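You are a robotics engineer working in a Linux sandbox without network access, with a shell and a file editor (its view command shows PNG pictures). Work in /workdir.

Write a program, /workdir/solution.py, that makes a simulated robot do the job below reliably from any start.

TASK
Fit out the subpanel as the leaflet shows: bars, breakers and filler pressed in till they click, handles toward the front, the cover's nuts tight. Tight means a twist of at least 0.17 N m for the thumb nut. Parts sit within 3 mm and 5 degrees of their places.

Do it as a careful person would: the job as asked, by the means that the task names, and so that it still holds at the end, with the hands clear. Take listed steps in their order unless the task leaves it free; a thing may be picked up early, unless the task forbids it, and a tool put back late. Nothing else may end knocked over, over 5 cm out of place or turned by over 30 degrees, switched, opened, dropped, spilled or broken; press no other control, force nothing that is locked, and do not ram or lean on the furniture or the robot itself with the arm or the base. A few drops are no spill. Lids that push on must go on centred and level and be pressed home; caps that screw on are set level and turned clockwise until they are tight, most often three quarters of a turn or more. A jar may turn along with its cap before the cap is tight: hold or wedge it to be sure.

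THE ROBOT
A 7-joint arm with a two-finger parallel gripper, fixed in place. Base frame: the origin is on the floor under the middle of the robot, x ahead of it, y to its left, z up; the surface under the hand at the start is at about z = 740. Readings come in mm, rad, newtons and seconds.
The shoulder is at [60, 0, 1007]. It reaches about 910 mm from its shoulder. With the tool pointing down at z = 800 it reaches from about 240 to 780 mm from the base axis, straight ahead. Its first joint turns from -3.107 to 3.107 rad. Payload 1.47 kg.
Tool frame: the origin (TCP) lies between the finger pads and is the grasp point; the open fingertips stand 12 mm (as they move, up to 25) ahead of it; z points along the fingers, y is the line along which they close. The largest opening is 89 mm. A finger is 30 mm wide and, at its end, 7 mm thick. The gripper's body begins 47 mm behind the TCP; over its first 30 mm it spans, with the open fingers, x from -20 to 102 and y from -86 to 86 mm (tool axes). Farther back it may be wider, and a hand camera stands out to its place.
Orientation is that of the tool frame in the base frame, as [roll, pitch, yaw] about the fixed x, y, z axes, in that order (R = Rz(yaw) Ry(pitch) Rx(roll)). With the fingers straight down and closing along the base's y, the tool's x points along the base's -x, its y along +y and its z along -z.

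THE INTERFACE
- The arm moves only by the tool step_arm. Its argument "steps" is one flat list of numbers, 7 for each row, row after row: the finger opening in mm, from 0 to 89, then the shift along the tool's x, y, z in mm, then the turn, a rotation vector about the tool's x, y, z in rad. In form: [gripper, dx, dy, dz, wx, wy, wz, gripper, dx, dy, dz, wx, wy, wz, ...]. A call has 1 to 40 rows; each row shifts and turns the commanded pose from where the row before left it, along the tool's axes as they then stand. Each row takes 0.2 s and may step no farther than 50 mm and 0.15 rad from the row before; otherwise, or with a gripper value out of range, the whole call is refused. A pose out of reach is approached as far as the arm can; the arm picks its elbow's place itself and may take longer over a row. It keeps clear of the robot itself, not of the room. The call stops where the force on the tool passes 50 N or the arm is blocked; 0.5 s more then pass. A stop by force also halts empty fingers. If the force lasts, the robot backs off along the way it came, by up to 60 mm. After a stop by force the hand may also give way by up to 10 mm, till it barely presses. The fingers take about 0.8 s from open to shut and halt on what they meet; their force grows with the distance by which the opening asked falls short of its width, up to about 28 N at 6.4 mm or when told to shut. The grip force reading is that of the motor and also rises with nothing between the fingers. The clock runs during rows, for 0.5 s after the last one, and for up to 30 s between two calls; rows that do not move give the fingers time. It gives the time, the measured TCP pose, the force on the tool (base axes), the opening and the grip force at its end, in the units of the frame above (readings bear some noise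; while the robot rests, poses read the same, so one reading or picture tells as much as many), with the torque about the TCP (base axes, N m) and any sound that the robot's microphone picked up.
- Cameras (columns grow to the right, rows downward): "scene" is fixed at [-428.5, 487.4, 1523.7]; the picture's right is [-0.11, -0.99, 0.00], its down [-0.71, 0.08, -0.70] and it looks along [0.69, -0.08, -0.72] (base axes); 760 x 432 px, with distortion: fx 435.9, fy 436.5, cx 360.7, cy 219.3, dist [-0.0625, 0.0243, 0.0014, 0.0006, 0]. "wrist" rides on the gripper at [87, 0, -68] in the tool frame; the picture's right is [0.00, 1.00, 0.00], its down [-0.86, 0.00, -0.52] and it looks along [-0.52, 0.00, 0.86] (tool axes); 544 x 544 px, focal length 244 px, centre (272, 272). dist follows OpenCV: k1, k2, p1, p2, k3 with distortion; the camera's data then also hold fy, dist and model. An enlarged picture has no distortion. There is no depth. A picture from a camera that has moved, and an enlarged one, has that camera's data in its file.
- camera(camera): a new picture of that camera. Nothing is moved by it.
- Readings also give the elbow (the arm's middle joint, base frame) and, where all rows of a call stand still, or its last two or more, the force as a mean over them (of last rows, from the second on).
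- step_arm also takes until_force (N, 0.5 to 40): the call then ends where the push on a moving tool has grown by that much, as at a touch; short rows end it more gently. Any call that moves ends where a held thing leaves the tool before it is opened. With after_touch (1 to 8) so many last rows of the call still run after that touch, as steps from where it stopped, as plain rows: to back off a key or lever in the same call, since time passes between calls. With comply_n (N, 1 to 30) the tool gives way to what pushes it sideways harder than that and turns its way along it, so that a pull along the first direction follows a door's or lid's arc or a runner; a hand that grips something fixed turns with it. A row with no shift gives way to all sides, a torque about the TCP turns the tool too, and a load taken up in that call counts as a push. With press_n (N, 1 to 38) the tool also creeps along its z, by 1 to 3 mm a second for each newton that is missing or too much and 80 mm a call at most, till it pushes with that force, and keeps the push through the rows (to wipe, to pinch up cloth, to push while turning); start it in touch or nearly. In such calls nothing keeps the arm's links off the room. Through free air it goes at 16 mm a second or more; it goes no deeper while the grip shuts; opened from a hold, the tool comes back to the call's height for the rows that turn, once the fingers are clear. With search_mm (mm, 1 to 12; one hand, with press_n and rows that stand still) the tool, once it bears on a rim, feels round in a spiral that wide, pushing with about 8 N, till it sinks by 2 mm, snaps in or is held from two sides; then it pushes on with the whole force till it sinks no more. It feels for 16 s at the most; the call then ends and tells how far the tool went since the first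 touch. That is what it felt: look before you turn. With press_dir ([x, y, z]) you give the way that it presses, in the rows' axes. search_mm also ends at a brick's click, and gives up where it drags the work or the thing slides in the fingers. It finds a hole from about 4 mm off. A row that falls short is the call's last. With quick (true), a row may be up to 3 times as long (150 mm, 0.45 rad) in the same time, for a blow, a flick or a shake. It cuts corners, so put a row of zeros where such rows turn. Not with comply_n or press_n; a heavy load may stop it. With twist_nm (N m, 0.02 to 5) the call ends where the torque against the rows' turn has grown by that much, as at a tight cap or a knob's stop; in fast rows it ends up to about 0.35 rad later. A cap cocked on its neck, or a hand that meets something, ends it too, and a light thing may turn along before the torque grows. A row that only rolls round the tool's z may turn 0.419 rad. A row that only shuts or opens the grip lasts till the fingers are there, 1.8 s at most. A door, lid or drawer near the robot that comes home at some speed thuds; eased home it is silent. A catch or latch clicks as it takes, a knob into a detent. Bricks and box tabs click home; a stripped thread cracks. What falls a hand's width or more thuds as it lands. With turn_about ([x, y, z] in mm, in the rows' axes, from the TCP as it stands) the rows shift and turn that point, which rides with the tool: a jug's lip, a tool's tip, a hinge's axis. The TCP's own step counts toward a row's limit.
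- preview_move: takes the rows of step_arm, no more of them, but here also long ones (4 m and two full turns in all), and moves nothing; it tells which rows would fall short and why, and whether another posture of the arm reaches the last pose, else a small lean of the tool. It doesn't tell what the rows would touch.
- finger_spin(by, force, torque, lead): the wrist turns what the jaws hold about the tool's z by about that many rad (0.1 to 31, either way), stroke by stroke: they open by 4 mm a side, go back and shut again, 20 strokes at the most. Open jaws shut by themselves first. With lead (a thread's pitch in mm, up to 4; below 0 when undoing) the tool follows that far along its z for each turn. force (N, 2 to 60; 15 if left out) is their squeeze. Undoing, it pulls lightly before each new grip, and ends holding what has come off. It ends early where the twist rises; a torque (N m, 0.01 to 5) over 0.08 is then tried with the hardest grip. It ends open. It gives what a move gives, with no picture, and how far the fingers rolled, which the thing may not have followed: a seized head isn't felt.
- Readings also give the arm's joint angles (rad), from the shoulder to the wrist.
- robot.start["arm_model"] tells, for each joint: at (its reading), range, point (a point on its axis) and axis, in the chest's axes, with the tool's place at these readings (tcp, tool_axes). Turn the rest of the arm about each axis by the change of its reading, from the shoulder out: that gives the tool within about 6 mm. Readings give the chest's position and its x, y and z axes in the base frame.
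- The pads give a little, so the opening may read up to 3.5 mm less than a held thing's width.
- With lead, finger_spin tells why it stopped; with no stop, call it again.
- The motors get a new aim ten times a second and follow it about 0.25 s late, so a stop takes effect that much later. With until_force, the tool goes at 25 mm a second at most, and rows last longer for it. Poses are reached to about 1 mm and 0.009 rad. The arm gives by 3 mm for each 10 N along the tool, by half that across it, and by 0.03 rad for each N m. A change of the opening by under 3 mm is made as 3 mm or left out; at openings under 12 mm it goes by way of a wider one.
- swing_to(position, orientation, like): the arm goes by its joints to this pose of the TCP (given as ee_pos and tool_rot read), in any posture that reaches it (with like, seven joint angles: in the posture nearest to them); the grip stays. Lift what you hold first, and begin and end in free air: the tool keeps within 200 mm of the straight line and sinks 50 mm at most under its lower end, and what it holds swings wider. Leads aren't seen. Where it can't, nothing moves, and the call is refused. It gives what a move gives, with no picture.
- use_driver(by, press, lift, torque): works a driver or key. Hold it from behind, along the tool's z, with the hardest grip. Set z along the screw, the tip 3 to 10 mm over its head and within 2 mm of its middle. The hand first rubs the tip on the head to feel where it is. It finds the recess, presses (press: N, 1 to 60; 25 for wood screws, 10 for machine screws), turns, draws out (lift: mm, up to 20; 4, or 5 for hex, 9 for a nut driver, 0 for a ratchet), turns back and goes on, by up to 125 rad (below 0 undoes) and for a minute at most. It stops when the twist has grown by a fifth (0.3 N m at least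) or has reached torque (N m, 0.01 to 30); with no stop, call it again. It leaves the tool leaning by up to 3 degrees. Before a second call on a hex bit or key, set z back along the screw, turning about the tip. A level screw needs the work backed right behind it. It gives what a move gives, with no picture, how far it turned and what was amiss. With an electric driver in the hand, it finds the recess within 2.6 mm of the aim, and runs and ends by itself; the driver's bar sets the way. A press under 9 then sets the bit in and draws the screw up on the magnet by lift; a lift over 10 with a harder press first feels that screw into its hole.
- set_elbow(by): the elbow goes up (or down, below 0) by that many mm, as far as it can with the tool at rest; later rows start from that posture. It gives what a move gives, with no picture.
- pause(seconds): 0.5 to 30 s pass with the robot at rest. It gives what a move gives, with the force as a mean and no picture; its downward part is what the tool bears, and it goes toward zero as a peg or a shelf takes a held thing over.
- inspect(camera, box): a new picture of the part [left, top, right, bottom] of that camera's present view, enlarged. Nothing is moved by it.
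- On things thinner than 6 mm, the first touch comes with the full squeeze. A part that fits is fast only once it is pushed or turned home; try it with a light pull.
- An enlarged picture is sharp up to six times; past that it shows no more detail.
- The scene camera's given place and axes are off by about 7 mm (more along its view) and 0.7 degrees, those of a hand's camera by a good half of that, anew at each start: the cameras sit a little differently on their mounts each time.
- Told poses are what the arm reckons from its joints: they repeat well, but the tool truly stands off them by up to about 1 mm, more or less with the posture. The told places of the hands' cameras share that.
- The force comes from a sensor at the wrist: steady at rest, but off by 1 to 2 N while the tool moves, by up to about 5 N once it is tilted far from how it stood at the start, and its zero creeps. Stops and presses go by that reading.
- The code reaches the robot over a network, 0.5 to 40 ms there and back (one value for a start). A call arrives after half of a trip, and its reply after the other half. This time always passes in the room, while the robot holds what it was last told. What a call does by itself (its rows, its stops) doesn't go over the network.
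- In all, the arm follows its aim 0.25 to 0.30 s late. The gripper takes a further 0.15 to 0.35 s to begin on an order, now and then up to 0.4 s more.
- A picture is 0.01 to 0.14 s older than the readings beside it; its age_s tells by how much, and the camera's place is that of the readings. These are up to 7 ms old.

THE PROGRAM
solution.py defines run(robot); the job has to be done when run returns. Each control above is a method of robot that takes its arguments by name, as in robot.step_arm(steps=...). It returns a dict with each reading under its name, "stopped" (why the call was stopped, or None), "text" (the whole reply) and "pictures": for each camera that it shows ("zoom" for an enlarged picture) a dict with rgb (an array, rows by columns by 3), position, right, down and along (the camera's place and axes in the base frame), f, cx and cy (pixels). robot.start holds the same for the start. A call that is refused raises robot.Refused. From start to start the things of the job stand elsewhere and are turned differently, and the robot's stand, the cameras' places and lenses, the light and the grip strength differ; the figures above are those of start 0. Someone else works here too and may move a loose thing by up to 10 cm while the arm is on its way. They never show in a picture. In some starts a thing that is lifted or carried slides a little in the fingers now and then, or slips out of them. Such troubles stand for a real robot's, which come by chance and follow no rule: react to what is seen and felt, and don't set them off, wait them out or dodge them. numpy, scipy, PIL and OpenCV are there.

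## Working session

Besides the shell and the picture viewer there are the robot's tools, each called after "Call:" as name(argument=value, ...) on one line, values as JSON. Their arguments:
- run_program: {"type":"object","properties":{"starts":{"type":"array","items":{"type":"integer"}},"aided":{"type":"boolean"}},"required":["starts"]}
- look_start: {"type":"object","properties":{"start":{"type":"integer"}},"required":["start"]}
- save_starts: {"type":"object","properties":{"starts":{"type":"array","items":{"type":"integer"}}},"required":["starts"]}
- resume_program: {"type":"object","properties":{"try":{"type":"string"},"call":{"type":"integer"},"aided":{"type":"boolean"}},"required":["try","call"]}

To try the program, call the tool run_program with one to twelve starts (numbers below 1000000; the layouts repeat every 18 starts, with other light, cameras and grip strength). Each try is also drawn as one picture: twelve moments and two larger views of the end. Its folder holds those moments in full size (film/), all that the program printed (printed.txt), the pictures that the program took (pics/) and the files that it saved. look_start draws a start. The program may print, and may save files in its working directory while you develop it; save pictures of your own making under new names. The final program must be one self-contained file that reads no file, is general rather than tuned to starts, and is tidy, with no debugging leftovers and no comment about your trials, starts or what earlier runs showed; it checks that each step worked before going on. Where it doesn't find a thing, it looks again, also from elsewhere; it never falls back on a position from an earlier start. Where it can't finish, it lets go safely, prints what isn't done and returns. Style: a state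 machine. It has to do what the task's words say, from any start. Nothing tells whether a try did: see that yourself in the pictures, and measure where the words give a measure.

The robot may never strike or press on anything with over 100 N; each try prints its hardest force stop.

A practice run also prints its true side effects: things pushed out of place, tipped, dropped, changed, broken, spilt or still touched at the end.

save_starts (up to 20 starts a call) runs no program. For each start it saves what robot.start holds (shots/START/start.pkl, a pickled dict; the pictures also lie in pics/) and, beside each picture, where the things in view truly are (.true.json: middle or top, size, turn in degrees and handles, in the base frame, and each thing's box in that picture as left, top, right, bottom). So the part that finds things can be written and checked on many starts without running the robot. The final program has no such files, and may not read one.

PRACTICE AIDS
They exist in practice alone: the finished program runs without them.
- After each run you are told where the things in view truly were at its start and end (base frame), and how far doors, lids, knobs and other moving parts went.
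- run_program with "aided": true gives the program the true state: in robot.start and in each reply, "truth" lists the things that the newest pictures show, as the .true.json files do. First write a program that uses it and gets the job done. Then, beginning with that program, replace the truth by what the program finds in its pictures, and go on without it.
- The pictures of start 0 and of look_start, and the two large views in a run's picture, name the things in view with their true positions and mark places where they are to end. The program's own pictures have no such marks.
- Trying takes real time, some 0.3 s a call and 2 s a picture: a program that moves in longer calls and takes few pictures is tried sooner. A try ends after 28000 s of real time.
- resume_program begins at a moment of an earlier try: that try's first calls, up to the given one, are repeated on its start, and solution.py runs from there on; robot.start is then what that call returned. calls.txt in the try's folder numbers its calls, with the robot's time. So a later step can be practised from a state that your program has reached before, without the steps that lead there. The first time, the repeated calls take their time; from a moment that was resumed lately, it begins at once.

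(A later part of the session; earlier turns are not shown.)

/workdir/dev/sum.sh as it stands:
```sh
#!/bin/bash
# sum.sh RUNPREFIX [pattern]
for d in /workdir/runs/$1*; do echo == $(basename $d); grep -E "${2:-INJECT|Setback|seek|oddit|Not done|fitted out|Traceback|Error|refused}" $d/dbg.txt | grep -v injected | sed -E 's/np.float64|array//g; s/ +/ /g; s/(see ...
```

```bash
cd /workdir; dev/sum.sh 022 'Setback|seek|Traceback|refused|other ' 130 | grep -v "no way to take" | uniq | head -70; dev/sum.sh 022_start14 'Setback|seek|plan |carry' 150 | sed -n 1,32p
```

```text
== 022_start0
[94] Setback in take: the fingers did not close on the thing as they should
[783] Setback in screw: the left thumb nut did not come tight
[825] seek ['thumb nut'] [0.42, [210, 526, 821.], [-0.02, -0.05, 1. ]
== 022_start13
[895] Setback in screw: the left thumb nut did not come tight
[937] seek ['thumb nut'] [0.42, [386, 491, 819.], [ 0.03, -0.03, 1. ]
== 022_start14
[331] Setback in carry: the thing slipped out of the fingers
[374] seek ['arc fault breaker'] []
[387] seek ['arc fault breaker'] [0.51, [595, 503, 757.], [ 0.98, -0.1 , -0.15]
[464] seek ['arc fault breaker'] []
[477] seek ['arc fault breaker'] [0.58, [595, 503, 758.], [ 0.98, -0.1 , -0.14]
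[527] seek ['arc fault breaker'] []
[540] seek ['arc fault breaker'] [0.58, [595, 503, 758.], [ 0.98, -0.11, -0.15]
[590] seek ['arc fault breaker'] []
[603] seek ['arc fault breaker'] [0.58, [595, 503, 757.], [ 0.98, -0.1 , -0.15]
[653] seek ['arc fault breaker'] []
[666] seek ['arc fault breaker'] [0.59, [595, 503, 758.], [ 0.98, -0.1 , -0.15]
[716] seek ['arc fault breaker'] []
[729] seek ['arc fault breaker'] [0.6, [595, 503, 758.], [ 0.99, -0.09, -0.14]
[779] seek ['arc fault breaker'] []
[792] seek ['arc fault breaker'] [0.6, [595, 503, 758.], [ 0.98, -0.1 , -0.15]
[842] seek ['arc fault breaker'] []
[855] seek ['arc fault breaker'] [0.6, [595, 503, 757.], [ 0.98, -0.1 , -0.15]
[905] seek ['arc fault breaker'] []
[918] seek ['arc fault breaker'] [0.61, [595, 503, 757.], [ 0.98, -0.1 , -0.15]
[968] seek ['arc fault breaker'] []
[981] seek ['arc fault breaker'] [0.59, [595, 503, 758.], [ 0.98, -0.11, -0.15]
[1031] seek ['arc fault breaker'] []
[1044] seek ['arc fault breaker'] [0.61, [596, 503, 757.], [ 0.98, -0.1 , -0.14]
[1094] seek ['arc fault breaker'] []
[1107] seek ['arc fault breaker'] [0.59, [595, 503, 757.], [ 0.98, -0.11, -0.15]
== 022_start15
[257] seek ['double breaker'] [0.75, [684, 93, 773.], [-0.01, -0. , 1. ]
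[419] Setback in carry: the thing slipped out of the fingers
[739] Setback in screw: the left thumb nut did not come tight
[781] seek ['thumb nut'] [0.33, [283, 525, 823.], [-0.34, 0.69, -0.64]
[798] Setback in lift: the thumb nut did not come up
[841] seek ['thumb nut'] [0.34, [281, 525, 824.], [ 0.05, 0.07, -1. ]
[857] Setback in lift: the thumb nut did not come up
[900] seek ['thumb nut'] [0.43, [281, 526, 820.], [-0.03, -0.02, 1. ]
== 022_start16
[82] other terminal bar 0.22 276
[142] seek ['terminal bar'] []
[149] Setback in take: the hand met something at the terminal bar
[232] Setback in carry: the thing slipped out of the fingers
[637] Setback in carry: the thing slipped out of the fingers
[680] seek ['single breaker'] [0.24, [488, 285, 796.], [-0.02, -0.4 , -0.91]
[761] Setback in carry: the thing slipped out of the fingers
[934] Setback in screw: the left thumb nut did not come tight
[976] seek ['thumb nut'] [0.49, [352, 454, 820.], [ 0.01, -0.01, 1. ]
== 022_start17
[474] other thumb nut 0.0 0
== 022_start4
[157] swing refused
[227] Setback in take: the fingers did not close on the thing as they should
== 022_start8
[252] Setback in carry: the thing slipped out of the fingers
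[295] seek ['terminal bar'] [0.75, [372, 363, 772.], [ 0, -0, 1.]
[740] Setback in lower: the cover does not go in
== 022_start14
[79] plan terminal bar final from [-106.97 -199.8 8.93] lean [0, 0] 10 28 False
[95] carry 84 2 [-0.1 0.2 -0. -0.3 -0. 0.1 -0.6]
[132] plan terminal bar [ 460, -105, 0.], [ 0, -0, 1.] from [ 122.24 -177.84 4.23] lean [-60, 21] 80 89 False
[143] carry 84 6 [-1.3 0.1 0. -0.3 1.4 -0.6 -1. ]
[164] plan terminal bar final from [ 460.91 -106.58 9.02] lean [0, 0] 10 28 False
[174] carry 96 2 [ 0.8 -0.1 -0. 0.2 -0. -0.1 -1.9]
[211] plan double breaker final from [427.7 28.29 33.24] lean [0, 0] 42 60 False
[226] carry 84 2 [ 0.8 -0.1 0. 0.2 0. -0.1 1. ]
[263] plan arc fault breaker final from [225.72 -79.28 33.37] lean [0, 0] 42 60 False
[274] carry 96 2 [ 0.5 0.4 0. -0.6 0. 0.2 0.3]
[313] plan arc fault breaker final from [217.76 63.25 32.93] lean [0, 0] 42 60 False
[329] carry 96 2 [ 0.2 -0.2 -0. 0.2 -0. -0.1 0.7]
[331] Setback in carry: the thing slipped out of the fingers
[374] seek ['arc fault breaker'] []
[387] seek ['arc fault breaker'] [0.51, [595, 503, 757.], [ 0.98, -0.1 , -0.15]
[394] plan single breaker [ 475, -105, 0.], [0, 0, 1.] from [288.26 95.72 33.05] lean [0, 0] 25 39 False
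[404] carry 28 2 [-0.4 -0.4 -0. 0.8 -0. -0.3 0.1]
[421] Setback in plan: there is no way to take the arc fault breaker
[464] seek ['arc fault breaker'] []
[477] seek ['arc fault breaker'] [0.58, [595, 503, 758.], [ 0.98, -0.1 , -0.14]
[484] Setback in plan: there is no way to take the arc fault breaker
[527] seek ['arc fault breaker'] []
[540] seek ['arc fault breaker'] [0.58, [595, 503, 758.], [ 0.98, -0.11, -0.15]
[547] Setback in plan: there is no way to take the arc fault breaker
[590] seek ['arc fault breaker'] []
[603] seek ['arc fault breaker'] [0.58, [595, 503, 757.], [ 0.98, -0.1 , -0.15]
[610] Setback in plan: there is no way to take the arc fault breaker
[653] seek ['arc fault breaker'] []
[666] seek ['arc fault breaker'] [0.59, [595, 503, 758.], [ 0.98, -0.1 , -0.15]
[673] Setback in plan: there is no way to take the arc fault breaker
[716] seek ['arc fault breaker'] []
```

View /workdir/runs/022_start14/film.png

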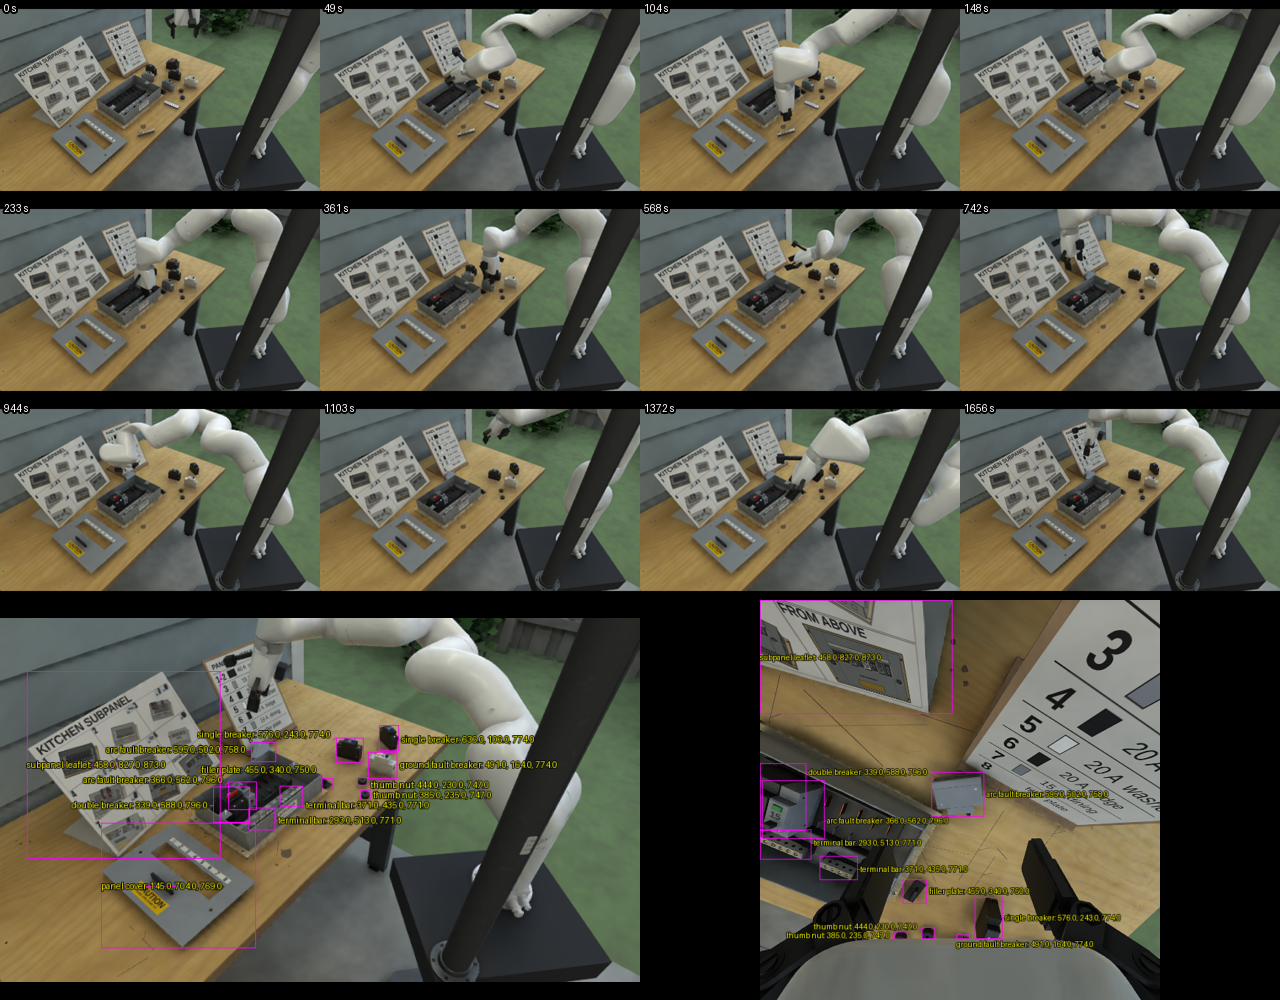

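```bash
cd /workdir; ls; wc -l src/*.py; cat build.sh; cat dev/lib.py
```

```text
__pycache__
build.sh
dev
pics
runs
shots
solution.py
src
start0
   251 src/a_geom.py
   135 src/b_models.py
   311 src/c_vision.py
   213 src/d_arm.py
   268 src/e_scene.py
   145 src/f_seek.py
   457 src/g_plan.py
   502 src/h_job.py
  2282 total
#!/bin/bash
# build.sh [extra files]: concatenates the modules into solution.py
cd /workdir; cat src/[a-y]_*.py "$@" > solution.py; python -m py_compile solution.py && wc -l solution.py
import glob,pickle,sys,os,json,time
for _f in sorted(glob.glob('/workdir/src/[a-y]_*.py')): exec(compile(open(_f).read(),_f,'exec'))
np.set_printoptions(suppress=True,precision=3,linewidth=170)
CAM=pose((87.04,0,-67.47),np.c_[EY,(-.8559,0,-.5171),(-.5171,0,.8559)])
def loadv(f,mount=np.eye(4),gap=None):
    pic,rep=pickle.load(open(f,'rb'))[:2]
    told=pose(pic['position'],Rotation.from_matrix(np.c_[pic['right'],pic['down'],pic['along']]).as_matrix())
    v=View(pic,told@inverse(CAM),gap or rep.get('finger_gap',88),mount); v.name=os.path.basename(f)[:-4]; v.rep=rep
    return v
def overlay(v,items=(),scale=1.,gam=.7,hand=False,others=()):
    im=(255*(v.rgb/255.)**gam).astype(np.uint8)
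    if hand:
        m=v.hand_mask(0.01).astype(np.uint8); im[cv2.morphologyEx(m,cv2.MORPH_GRADIENT,np.ones((2,2)))>0]=(0,255,255)
    im=cv2.resize(im,None,fx=scale,fy=scale,interpolation=cv2.INTER_CUBIC)
    for shape,T in items:
        f=EdgeFit(shape,[v],None,[1],others,margin=1); w=f.visible(v,inverse(v.camera)@T)[0]
        for u in (v.project(apply(T,shape.points[w>0]))+.5)*scale-.5: cv2.circle(im,(int(u[0]*8),int(u[1]*8)),5,(255,0,255),-1,cv2.LINE_AA,3)
    return im
def show(ims,cols,f='/tmp/m.png'):
    h=max(i.shape[0] for i in ims); w=max(i.shape[1] for i in ims)
    out=np.zeros((h*((len(ims)+cols-1)//cols),w*cols,3),np.uint8)
    for j,i in enumerate(ims):
        if i.ndim==2: i=np.repeat(i[...,None],3,2)
        out[j//cols*h:j//cols*h+i.shape[0],j%cols*w:j%cols*w+i.shape[1]]=i
    cv2.imwrite(f,out[:,:,::-1])
def xyt(T): return np.r_[T[:3,3],heading(T[:3,0])/DEG]
def loadlog(d):
    C=pickle.load(open(f'/workdir/runs/{d}/log.pkl','rb'))
    return C
def unpack(rep):
    if isinstance(rep,str): return rep
    rep=dict(rep); rep['pictures']={k:dict(p,rgb=cv2.imdecode(p['rgb'],cv2.IMREAD_COLOR)) for k,p in rep['pictures'].items()}
    return rep
def logviews(C,mount=np.eye(4),only=None):
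    out=[]
    for i,(n,kw,rep) in enumerate(C):
        if isinstance(rep,str): continue
        if 'ee_pos' in rep: last=rep
        if n in('camera','inspect') and (only is None or i in only):
            r=unpack(rep); tool=pose(last['ee_pos'],Rotation.from_euler('xyz',last['tool_rot']).as_matrix())
            v=View(list(r['pictures'].values())[0],tool,last['finger_gap'],mount); v.n=i; v.kind=n; v.truth=r.get('truth'); out.append(v)
    return out
def survey(d):
    """panel, mount, survey views, truth"""
    f=f'/workdir/runs/{d}/cal.pkl'; C=loadlog(d); V=logviews(C); B=[v for v in V if v.kind=='inspect']
    if not os.path.exists(f):
        T=spot_box([v for v in V if v.n<B[0].n][-1])[0]; T=fit_resting(BOX,T,B[:1],reach=14,lift=10)[0]
        pickle.dump(calibrate(T,B)[:2],open(f,'wb'))
    P,M=pickle.load(open(f,'rb'))
    for v in V: v.camera=v.tool@CAMERA@M
    s=int(d.split('start')[1])%18
    truth=json.load(open(f'/workdir/shots/{s}/pics/000_scene.true.json'))['things']
    return P,M,[v for v in V if v.n>B[-1].n],truth
def loadplan(d,n):
    s=pickle.load(open(f'/workdir/runs/{d}/plan{n}.pkl','rb')); room=Room(Kinematics(loadlog(d)[0][2]))
    room.floor=s['floor']; room.fixed=[(BOX,s['panel'])]+[(SHAPES[k],T) for k,T in s['fixed']]; room.boards=[(board_shape(w),T) for w,T in s['boards']]
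    room.stand=[(STAND,T) for T in s['stand']]; room.loose=[Thing(*x) for x in s['loose']]
    pl=Planner(room,s["panel"],np.random.default_rng(0)); pl.clearings=s['clearings']
    return pl,room.loose[s['thing']],TASKS[s['task']]
def lean_of(T): return round(np.degrees(np.arcsin(-T[2,0])))
```

```bash
cd /workdir; cat src/h_job.py
```

```text
# ---------------------------------------------------------------- the job

SURVEY_POINTS = ((-330, 0), (-130, -160), (120, -160), (330, -160), (500, -110),
                 (480, 80), (330, 30), (190, 70), (-100, 90))
MOST_SETBACKS, MOST_MOVES = 12, 24


class Job:
    """The state machine. Each state does one step, checks it, and returns the next state."""

    def __init__(self, robot):
        self.arm = Arm(robot)
        self.room = Room(self.arm.kinematics)
        self.random = np.random.default_rng(0)
        self.todo = list(TASKS)
        self.panel = self.planner = self.bench = self.thing = self.move = None
        self.held = None                            # the pose of the thing in the fingers, in the tool's frame
        self.box_stands, self.box_before = [], []   # where the box is watched from, and how it last looked
        self.trouble_spot = self.arm.tool[:3, 3]
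        self.setbacks = self.moves = self.second_tries = 0

    def run(self):
        state = self.find_box
        while state:
            try:
                state = state()
            except Setback as setback:
                print(f'Setback in {state.__name__}: {setback}')
                self.setbacks += 1
                state = self.recover if self.setbacks <= MOST_SETBACKS else self.give_up

    @property
    def task(self):
        return self.todo[0]

    @property
    def how(self):
        return HANDLING[self.task.kind]

    # ---- moving and looking

    def burden(self):
        """The opening, the load and the solids that a swing has to allow for."""
        if self.arm.width is None:
            return self.arm.opening, None, self.room.solids()
        return self.arm.opening, (self.move.thing.shape, self.held), self.room.solids(self.move.thing)

    def travel(self, T, joints=None):
        """Swings through free air to T."""
        arm, kinematics = self.arm, self.arm.kinematics
        joints = kinematics.solve(T) if joints is None else joints
        if joints is None:
            raise NoWay('a pose is out of reach')
        for via in self.room.route(arm.joints, joints, *self.burden()):
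            arm.swing(kinematics.chain(via)[0], via)
        arm.swing(T, joints)

    def rise(self, height=LIFT):
        self.arm.settle(above(self.arm.tool, height), within=5)

    def view(self, target, distance, sight=-EZ, points=None):
        """A list with a picture of the target; an empty one if the camera can't get there."""
        for T, joints in itertools.islice(self.room.viewpoints(target, distance, sight), 0, 15, 3):
            try:
                self.travel(T, joints)
            except NoWay:
                continue
            return [self.arm.look(points)]
        return []

    def box_frame(self):
        return apply(self.panel, block(both(150), both(104), (15, RIM_Z)).corners)

    def box_views(self):
        """Pictures of the box from four sides; from the same places each time."""
        self.arm.jaws(OPEN)
        views = []
        for T, joints in self.box_stands:
            self.travel(T, joints)
            views.append(self.arm.look(self.box_frame()))
        return views

    def examine(self, kinds, centre, solids):
        """Looks at a place on the bench from four sides, and seeks one of some kinds there."""
        size = max(SHAPES[kind].radius for kind in kinds)
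        frame = centre + rectangle(both(size + 60), both(size + 60), 0)
        views = [view for i in range(4) for view in self.view(
            centre, 200 + size, unit(0.5 * self.panel[:3, :3] @ level(i * np.pi / 2) - EZ), frame)]
        clues = [Clue(view, [] if 'panel cover' in kinds else solids) for view in views]
        return seek(kinds, clues, centre, 20 + size / 2, self.room.floor, solids, self.random)

    def missing(self):
        """The kinds of which fewer are known than are still needed."""
        return list(Counter(task.kind for task in self.todo) - Counter(thing.kind for thing in self.room.loose))

    def in_box(self, thing):
        return (np.abs(apply(inverse(self.panel), thing.middle)[:2]) < BOX.high[:2]).all()

    def off_seat(self, thing):
        """The thing's pose as seen from its seat, in the nearest of the turns that make no difference."""
        poses = [inverse(self.panel @ flat(*self.task.seat, yaw * DEG)) @ thing.pose for yaw in self.how.yaws]
        return max(poses, key=lambda T: T[0, 0])

    # ---- states: getting to know the bench

    def find_box(self):
        arm = self.arm
        arm.jaws(OPEN)
        foot = arm.kinematics.shoulder * (1, 1, 0) + EZ * BENCH_Z
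        ahead = heading(arm.tool[:3, 3] - foot) / 2
        for swivel in (0, 0.7, -0.7, 1.4, -1.4):
            for view in self.view(foot + level(ahead + swivel + 0.1 * self.setbacks) * 480, 510):
                rough, score = spot_box(view)
                if score > 0.6:
                    self.panel = rough
                    return self.calibrate
        raise Setback('the box is not in sight')

    def calibrate(self):
        """Measures the box, and with it how the camera sits on the hand."""
        arm, room = self.arm, self.room
        room.fixed, room.boards = [(BOX, self.panel)], [(board_shape(1100), self.panel @ shift(-550, 135))]
        views = self.view(self.panel[:3, 3], 340, points=self.box_frame())
        rough = fit_resting(BOX, self.panel, views, reach=14, lift=10)[0]
        for target, distance, side, lean in (
                ((0, 0, 30), 300, 0, 0), ((0, 0, 30), 320, -45, 0), ((0, 0, 0), 260, 0, -CAMERA_PITCH),
                ((170, -30, 0), 350, 90, -CAMERA_PITCH), ((-170, -30, 0), 350, 90, -CAMERA_PITCH),
                ((0, 0, 0), 260, 180, -CAMERA_PITCH), ((0, 0, 30), 300, 180, 0), ((0, 0, 30), 320, -135, 0)):
            T = aiming(apply(rough, target), distance, rough[:3, :3] @ level(side * DEG), lean)
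            joints = room.posture(T, OPEN, room.solids())
            if joints is not None:
                self.travel(T, joints)
                views.append(arm.look(self.box_frame()))
        panel, mount, misfit = calibrate(rough, views)
        print('calibrated', xyt(panel), mount[:3, 3], misfit, len(views))  #dbg
        if misfit > 1.5:
            raise Setback('the views of the box do not agree')
        self.panel, arm.mount = panel, mount
        room.fixed, room.floor = [(BOX, panel)], panel[2, 3]
        self.box_stands = [stand for i in range(4) for stand in itertools.islice(room.viewpoints(
            apply(panel, EZ * 40), 300, unit(0.45 * panel[:3, :3] @ level(i * np.pi / 2) - EZ)), 1)]
        self.box_before = self.box_views()
        self.planner = Planner(room, panel, self.random)
        _dump('ref', (panel, mount))  #dbg
        return self.survey

    def survey(self):
        """Finds the parts that are still to be fitted. A repeated survey looks from other places."""
        room = self.room
        self.arm.jaws(OPEN)
        aside = level(2.4 * self.setbacks) * 35 * bool(self.setbacks)
        views = [view for x, y in SURVEY_POINTS
                 for view in self.view(apply(self.panel, aside + (x, y, 0)), 400 - 30 * (self.setbacks % 3))]
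        self.bench = BenchMap(self.panel, views)
        room.boards = self.bench.boards()
        room.loose = find_things(self.bench, [task.kind for task in self.todo], room.fixed + room.boards)
        room.stand = room.stand or [(STAND, moved(thing.pose, -EZ * COVER_STAND))
                                    for thing in room.loose if thing.kind == 'panel cover']
        print('survey', len(views), len(room.boards), len(room.loose), 'of', len(self.todo), self.missing())  #dbg
        return self.search

    def search(self):
        """Seeks a missing part by what has changed in the box, then wherever the bench shows something odd."""
        room, kinds = self.room, self.missing()
        self.planner.clearings = self.bench.clearings(room.solids())
        if not kinds:
            return self.choose
        loose = [thing.solid for thing in room.loose]
        clues = [Clue(view, loose, before) for view, before in zip(self.box_views(), self.box_before)]
        score, thing = seek(kinds, clues, self.panel[:3, 3], 180, room.floor, room.fixed + loose, self.random)
        places = sorted(self.bench.oddities(room.solids()), key=lambda p: np.linalg.norm(p - self.trouble_spot))
        if score < SURE: print('  oddities', [apply(inverse(self.panel), p)[:2].round() for p in places])  #dbg
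        for place in [*places[:2], self.trouble_spot, *places[2:4]]:
            if score < SURE:
                found = self.examine(kinds, np.r_[place[:2], room.floor + 20], room.solids())
                score, thing = max((score, thing), found, key=lambda option: option[0])
        if score < LIKELY:
            return self.choose
        room.loose.append(thing)
        return self.search

    def choose(self):
        """Picks the thing to go on with; one that has fallen into the box comes first."""
        if not self.todo:
            return self.finish
        things = [thing for thing in self.room.loose if thing.kind == self.task.kind or self.in_box(thing)]
        if not things:
            raise Setback(f'no {self.task.kind} is in sight')
        self.thing = min(things, key=lambda thing: (
            not self.in_box(thing), not thing.upright, np.linalg.norm(thing.middle - self.arm.kinematics.shoulder)))
        return self.study

    def study(self):
        """Makes sure of what the chosen thing is, how it lies and what stands round it."""
        thing, room = self.thing, self.room
        self.arm.jaws(OPEN)
        if self.in_box(thing):
            return self.plan
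        others = room.solids(thing)
        across = level(heading(thing.pose[:3, 1 if abs(thing.pose[2, 2]) > 0.7 else 2]))
        distance = 200 + thing.shape.radius
        views = [view for s in both(1) for view in self.view(thing.middle, distance, unit(0.6 * s * across - EZ))]
        found, fit = identify(thing, family(thing.kind), views, others)
        print('study', found.kind, found.pose[2, :3], found.middle - thing.middle, round(fit.support, 2), [round(float(likeness(Thing(k, t.pose), views, others)), 2) for k in family(thing.kind) for t in twins(found)])  #dbg
        score, closer = self.examine([thing.kind], thing.middle, others) if fit.support < 0.42 else (0, None)
        if score > SURE:
            found = closer
        elif not confirmed(found, fit, views, others):
            raise Setback(f'the {thing.kind} is not where it was')
        thing.kind, thing.pose = found.kind, found.pose
        for other in room.loose:
            if other is not thing and np.linalg.norm(other.middle - thing.middle) < 180:
                if has_gone(other, views, room.solids(other)):
                    raise Setback(f'the {other.kind} is not where it was')
        return self.plan if thing.kind == self.task.kind else self.choose

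    def plan(self):
        thing, task = self.thing, self.task
        self.moves += 1
        if self.moves > MOST_MOVES:
            raise Setback(f'the {thing.kind} has been moved too often')
        off = self.off_seat(thing)
        seated = (thing.kind == task.kind and np.hypot(*off[:2, 3]) < 2.5 and off[2, 3] < self.how.bears + 3.5
                  and off[2, 2] > np.cos(2.5 / thing.shape.radius) and off[0, 0] > 0.95)
        self.move = None
        if seated and self.second_tries < 3:
            self.second_tries += 1
            if self.how.top:
                self.move = Move(thing, np.eye(4), 0, 0, thing.pose @ inverse(off))
                return self.push
            self.move = self.planner.fitting(thing, task, self.room.solids(thing))
        if self.move:
            self.move.in_place = True
        else:
            self.move = self.planner.plan(thing, task)
        if not self.move:
            raise Setback(f'there is no way to take the {thing.kind}')
        m = self.move; print('plan', m.thing.kind, 'final' if m.rest is None else (apply(inverse(self.panel), m.rest[:3, 3]).round(), m.rest[2, :3]), 'from', apply(inverse(self.panel), m.thing.middle), 'lean', [round(np.degrees(np.arcsin(-(T @ m.hold)[2, 0]))) for T in (m.thing.pose, m.goal)], round(m.width), round(m.opening), m.in_place)  #dbg
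        return self.approach

    # ---- states: moving a thing

    def approach(self):
        """Goes above the thing and takes a last look at it."""
        arm, move, thing = self.arm, self.move, self.move.thing
        others = self.room.solids(thing)
        self.travel(above(move.hand, LIFT), self.room.posture(move.hand, move.opening, [], LIFT))
        views = [arm.look(surroundings(thing))]
        T, fit = fit_resting(*thing.solid, views, near(thing.middle, others, 130), 3.0)
        print('  hover', apply(T, thing.shape.middle) - thing.middle, round(fit.support, 2), round(fit.seen), arm.joints)  #dbg
        if any(move.skew):
            return self.take
        if confirmed(Thing(thing.kind, T), fit, views, others):
            thing.pose = moved(thing.pose, apply(T - thing.pose, thing.shape.middle)) if 'nut' in thing.kind else T
        elif thing.rests_at(self.room.floor):
            raise Setback(f'the {thing.kind} is not where it was')
        return self.take

    def take(self):
        arm, move, thing = self.arm, self.move, self.move.thing
        hand = move.hand
        self.planner.failures.append(hand)
        arm.jaws(move.opening)
        arm.settle(above(hand, LIFT), within=1)
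        if arm.sink(above(hand, 12), 8, 6):
            raise Setback(f'the hand met something on its way to the {thing.kind}')
        arm.settle(above(hand, 12), within=0.5)
        arm.sink(hand, 3, 6)
        if arm.off(hand) > 3:
            raise Setback(f'the hand met something at the {thing.kind}')
        arm.grasp(move.width)
        self.planner.failures.pop()
        error = inverse(arm.tool) @ hand
        print('  take', error[:3, 3], rotation_vector(error) * 1e3, arm.opening, arm.force, arm.joints)  #dbg
        self.held = slipped((error[0, 3], error[2, 3], rotation_vector(error)[1])) @ inverse(move.hold)
        self.as_taken = arm.look(surroundings(thing))  #dbg
        _dump('held', (thing.kind, self.held))  #dbg
        arm.clicks = 0
        return self.fasten if move.in_place else self.lift

    def lift(self):
        """Lifts the thing a little and, while it is still low, takes it away from the edge of the bench."""
        arm, move = self.arm, self.move
        start = arm.tool
        if arm.sink(moved(start, EZ * 22), 6, 15):
            self.planner.failures.append(start)
            arm.jaws(move.opening)
            raise Setback(f'the {move.thing.kind} did not come up')
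        change = self.planner.inland_shift(arm.joints, move.thing.middle, *self.burden())
        if change is not None:
            print('  inland', change)  #dbg
            arm.settle(moved(arm.tool, change), within=5)
        return self.carry

    def carry(self):
        """Carries the thing above its goal, no higher than need be."""
        arm, move, kinematics = self.arm, self.move, self.arm.kinematics
        ends = arm.tool, move.goal @ inverse(self.held)
        postures = arm.joints, kinematics.solve(move.goal @ move.hold, leeway=LEEWAY)
        ways = []
        for height in (28, 40, 55, 70, 84, 96, 106, 120):
            rises = [self.room.floor + height - lowest(move.thing.shape, T @ self.held) for T in ends]
            tops = [moved(T, EZ * rise) for T, rise in zip(ends, np.maximum(rises, (0, 25)))]
            stops = [kinematics.solve(T, near, LEEWAY) for T, near in zip(tops, postures)]
            if all(stop is not None for stop in stops):
                stops = kinematics.straight(*stops) or stops
                ways.append((tops, stops))
                if self.room.clear(stops, 10, *self.burden()):
                    break
        if not ways:
            raise NoWay(f'there is no way to carry the {move.thing.kind}')
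        tops, stops = ways[-1]
        print('  carry', height, len(stops), np.round(stops[-1] - stops[0], 1))  #dbg
        arm.settle(tops[0], within=5)
        for joints in stops[1:-1]:
            self.travel(kinematics.chain(joints)[0], joints)
        self.travel(tops[1], stops[-1])
        view = arm.look(surroundings(Thing(move.thing.kind, arm.tool @ self.held)))  #dbg
        (slip, fit), (slip0, fit0) = [fit_held(move.thing.shape, self.held, v) for v in (view, self.as_taken)]  #dbg
        print('  held', slip0 * (1, 1, 1e3), (slip - slip0) * (1, 1, 1e3), round(fit0.support, 2), round(fit.support, 2), round(fit.seen), arm.opening, arm.joints)  #dbg
        return self.lower if move.rest is None else self.set_down

    def set_down(self):
        arm, move = self.arm, self.move
        hand = move.goal @ inverse(self.held)
        if not arm.sink(moved(hand, EZ * 12), 8, 5):
            arm.sink(moved(hand, -EZ * 8), 1.5, 2.5)
        print('  set down', arm.tool[2, 3] - hand[2, 3], arm.force, arm.joints)  #dbg
        bore = abs(arm.tool[2, 3] - hand[2, 3]) < 12
        arm.jaws(move.opening)
        arm.stay(3)
        move.thing.pose = move.rest
        arm.line(above(arm.tool, 10), 4)
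        self.rise(LIFT - 10)
        if not bore:
            raise Setback(f'the {move.thing.kind} met something as it was set down')
        return self.survey if self.in_box(move.thing) else self.study

    # ---- states: fitting a part

    def height(self):
        """How far the held part is above its seat."""
        return (self.arm.tool @ self.held - self.move.goal)[2, 3]

    def lower(self):
        """Lowers the part in line with its seat till it bears."""
        arm, task = self.arm, self.task
        hand, foot = self.move.goal @ inverse(self.held), self.held[:3, 3]
        arm.settle(moved(hand, EZ * self.height()), foot, 2)
        for height in (64, 18) if 'breaker' in task.kind else (18,):
            if height > self.height():
                continue
            if arm.sink(moved(hand, EZ * height), 8, 5):
                break
            arm.settle(moved(hand, EZ * height), foot)
            print('  line', (inverse(self.move.goal) @ arm.tool @ self.held)[:3, 3], rotation_vector(inverse(self.move.goal) @ arm.tool @ self.held) * 1e3)  #dbg
        else:
            arm.sink(moved(hand, -EZ * 4), 2)
        print('  bears', (inverse(self.move.goal) @ arm.tool @ self.held)[:3, 3], arm.force, arm.clicks)  #dbg
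        bears = NOSE_Z - self.how.tips[2] if task.hemmed_in else self.how.bears
        if self.height() > bears + 2.5:
            arm.press(10, 2, search_mm=4)
            print('  search', (inverse(self.move.goal) @ arm.tool @ self.held)[:3, 3], arm.force, arm.clicks, arm.stopped)  #dbg
        if self.height() > bears + 2.5 and not arm.clicks:
            raise Setback(f'the {task.name} does not go in')
        return self.push if task.hemmed_in else self.fasten

    def fasten(self):
        return {'panel cover': self.rest_cover, 'thumb nut': self.screw}.get(self.task.kind, self.click)

    def press_home(self):
        """Presses ever harder till there is a click, and eases off. Tells whether it clicked."""
        arm = self.arm
        for force in (22, 29, 37):
            arm.press(force)
            print('  press', force, arm.clicks, apply(inverse(self.move.goal), arm.tool[:3, 3]), arm.force, arm.opening)  #dbg
            if arm.clicks:
                break
        arm.press(1.5, 5)
        print('  eased', apply(inverse(self.move.goal), arm.tool[:3, 3]), arm.force)  #dbg
        return arm.clicks > 0

    def click(self):
        if self.press_home():
            return self.let_go
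        if self.how.top is None:
            raise Setback(f'the {self.task.name} did not click')
        return self.push

    def push(self):
        """Lets go of a part that sits in its place and presses on its top with shut fingers."""
        arm, goal = self.arm, self.move.goal
        if arm.width:
            self.release()
        arm.jaws(0)
        arm.clicks = 0
        side = self.panel[:3, 0 if self.task.kind == 'terminal bar' else 1]
        hand = pinch(apply(goal, self.how.top), side, 0)
        self.travel(above(hand, LIFT))
        if not arm.sink(above(hand, 16), 8, 5):
            arm.settle(above(hand, 16), within=0.5)
            arm.sink(above(hand, -4), 2)
        print('  push bears', arm.tool[2, 3] - hand[2, 3])  #dbg
        clicked = arm.tool[2, 3] - hand[2, 3] < 12 and self.press_home()
        self.rise()
        if not clicked:
            raise Setback(f'the {self.task.name} did not click')
        return self.check

    def rest_cover(self):
        self.arm.press(3)
        print('  cover', self.height(), self.arm.force)  #dbg
        if self.height() > 3:
            raise Setback('the cover does not lie on the box')
        return self.let_go

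    def screw(self):
        """Runs the nut down its stud till the twist shows that it is tight."""
        arm, height = self.arm, self.height()
        arm.width = None
        for _ in range(8):
            arm.call('finger_spin', by=5 * np.pi, force=20, torque=0.3, lead=THREAD_PITCH)
            print('  spin', self.height(), arm.force, arm.opening, arm.stopped, arm.joints)  #dbg
            if arm.stopped:
                break
            height = max(0.5, height - 2.5 * THREAD_PITCH)
            tips = apply(self.move.goal, self.how.tips + EZ * height)
            arm.settle(pinch(tips, level(heading(arm.tool[:3, 0])), self.how.width), within=1)
        tight = 'torque' in str(arm.stopped)
        self.release()
        if not tight:
            raise Setback(f'the {self.task.name} did not come tight')
        return self.check

    def release(self):
        self.arm.jaws(self.how.release)
        self.arm.line(above(self.arm.tool, 15), 5)
        self.rise(LIFT - 15)

    def let_go(self):
        self.release()
        return self.check

    def check(self):
        """Looks whether the part sits in its place, and ticks it off."""
        room, thing = self.room, self.thing
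        thing.pose = self.move.goal
        views = self.box_views()
        T, fit = fit_resting(*thing.solid, views, room.solids(thing), 4.0, 3.0)
        miss = apply(T, thing.shape.middle) - thing.middle
        print('  check', miss, round(fit.support, 2), round(fit.seen))  #dbg
        if fit.support < 0.25 or np.hypot(*miss[:2]) > 3 or miss[2] > 3.5:
            raise Setback(f'the {self.task.name} does not sit in its place')
        room.loose.remove(thing)
        room.fixed.append(thing.solid)
        self.box_before = views
        print(f'Done: {self.todo.pop(0).name}')
        self.setbacks = self.moves = self.second_tries = 0
        return self.choose

    # ---- states: when things go wrong, and the end

    def back_off(self):
        """Takes the hand up out of the work. It lets go of a thing that is stuck, or that it holds badly."""
        arm = self.arm
        self.trouble_spot = arm.tool[:3, 3]
        arm.stay(2)
        if arm.width and arm.sink(moved(arm.tool, EZ * 20), 5, 15):
            arm.width = None
        if not arm.width and arm.grip == 0 and arm.opening > 2:
            arm.jaws(arm.opening + 8)
        height = self.room.floor + 200 - arm.tool[2, 3]
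        if not arm.width and height > 0:
            arm.sink(above(arm.tool, height), 8, 12)

    def recover(self):
        """Puts a held thing back where it was taken; with empty fingers, looks over the bench anew."""
        self.back_off()
        if self.arm.width:
            T = self.move.hand @ inverse(self.move.hold)
            self.move = replace(self.move, goal=T, rest=T)
            return self.carry
        return self.survey if self.planner else self.find_box

    def give_up(self):
        try:
            self.recover()
            if self.arm.width:
                self.carry()
                self.set_down()
        except Setback as setback:
            print(f'Setback in letting go: {setback}')
        print('Not done: ' + ', '.join(task.name for task in self.todo))

    def finish(self):
        print('The subpanel is fitted out.')


def run(robot):
    Job(robot).run()
```

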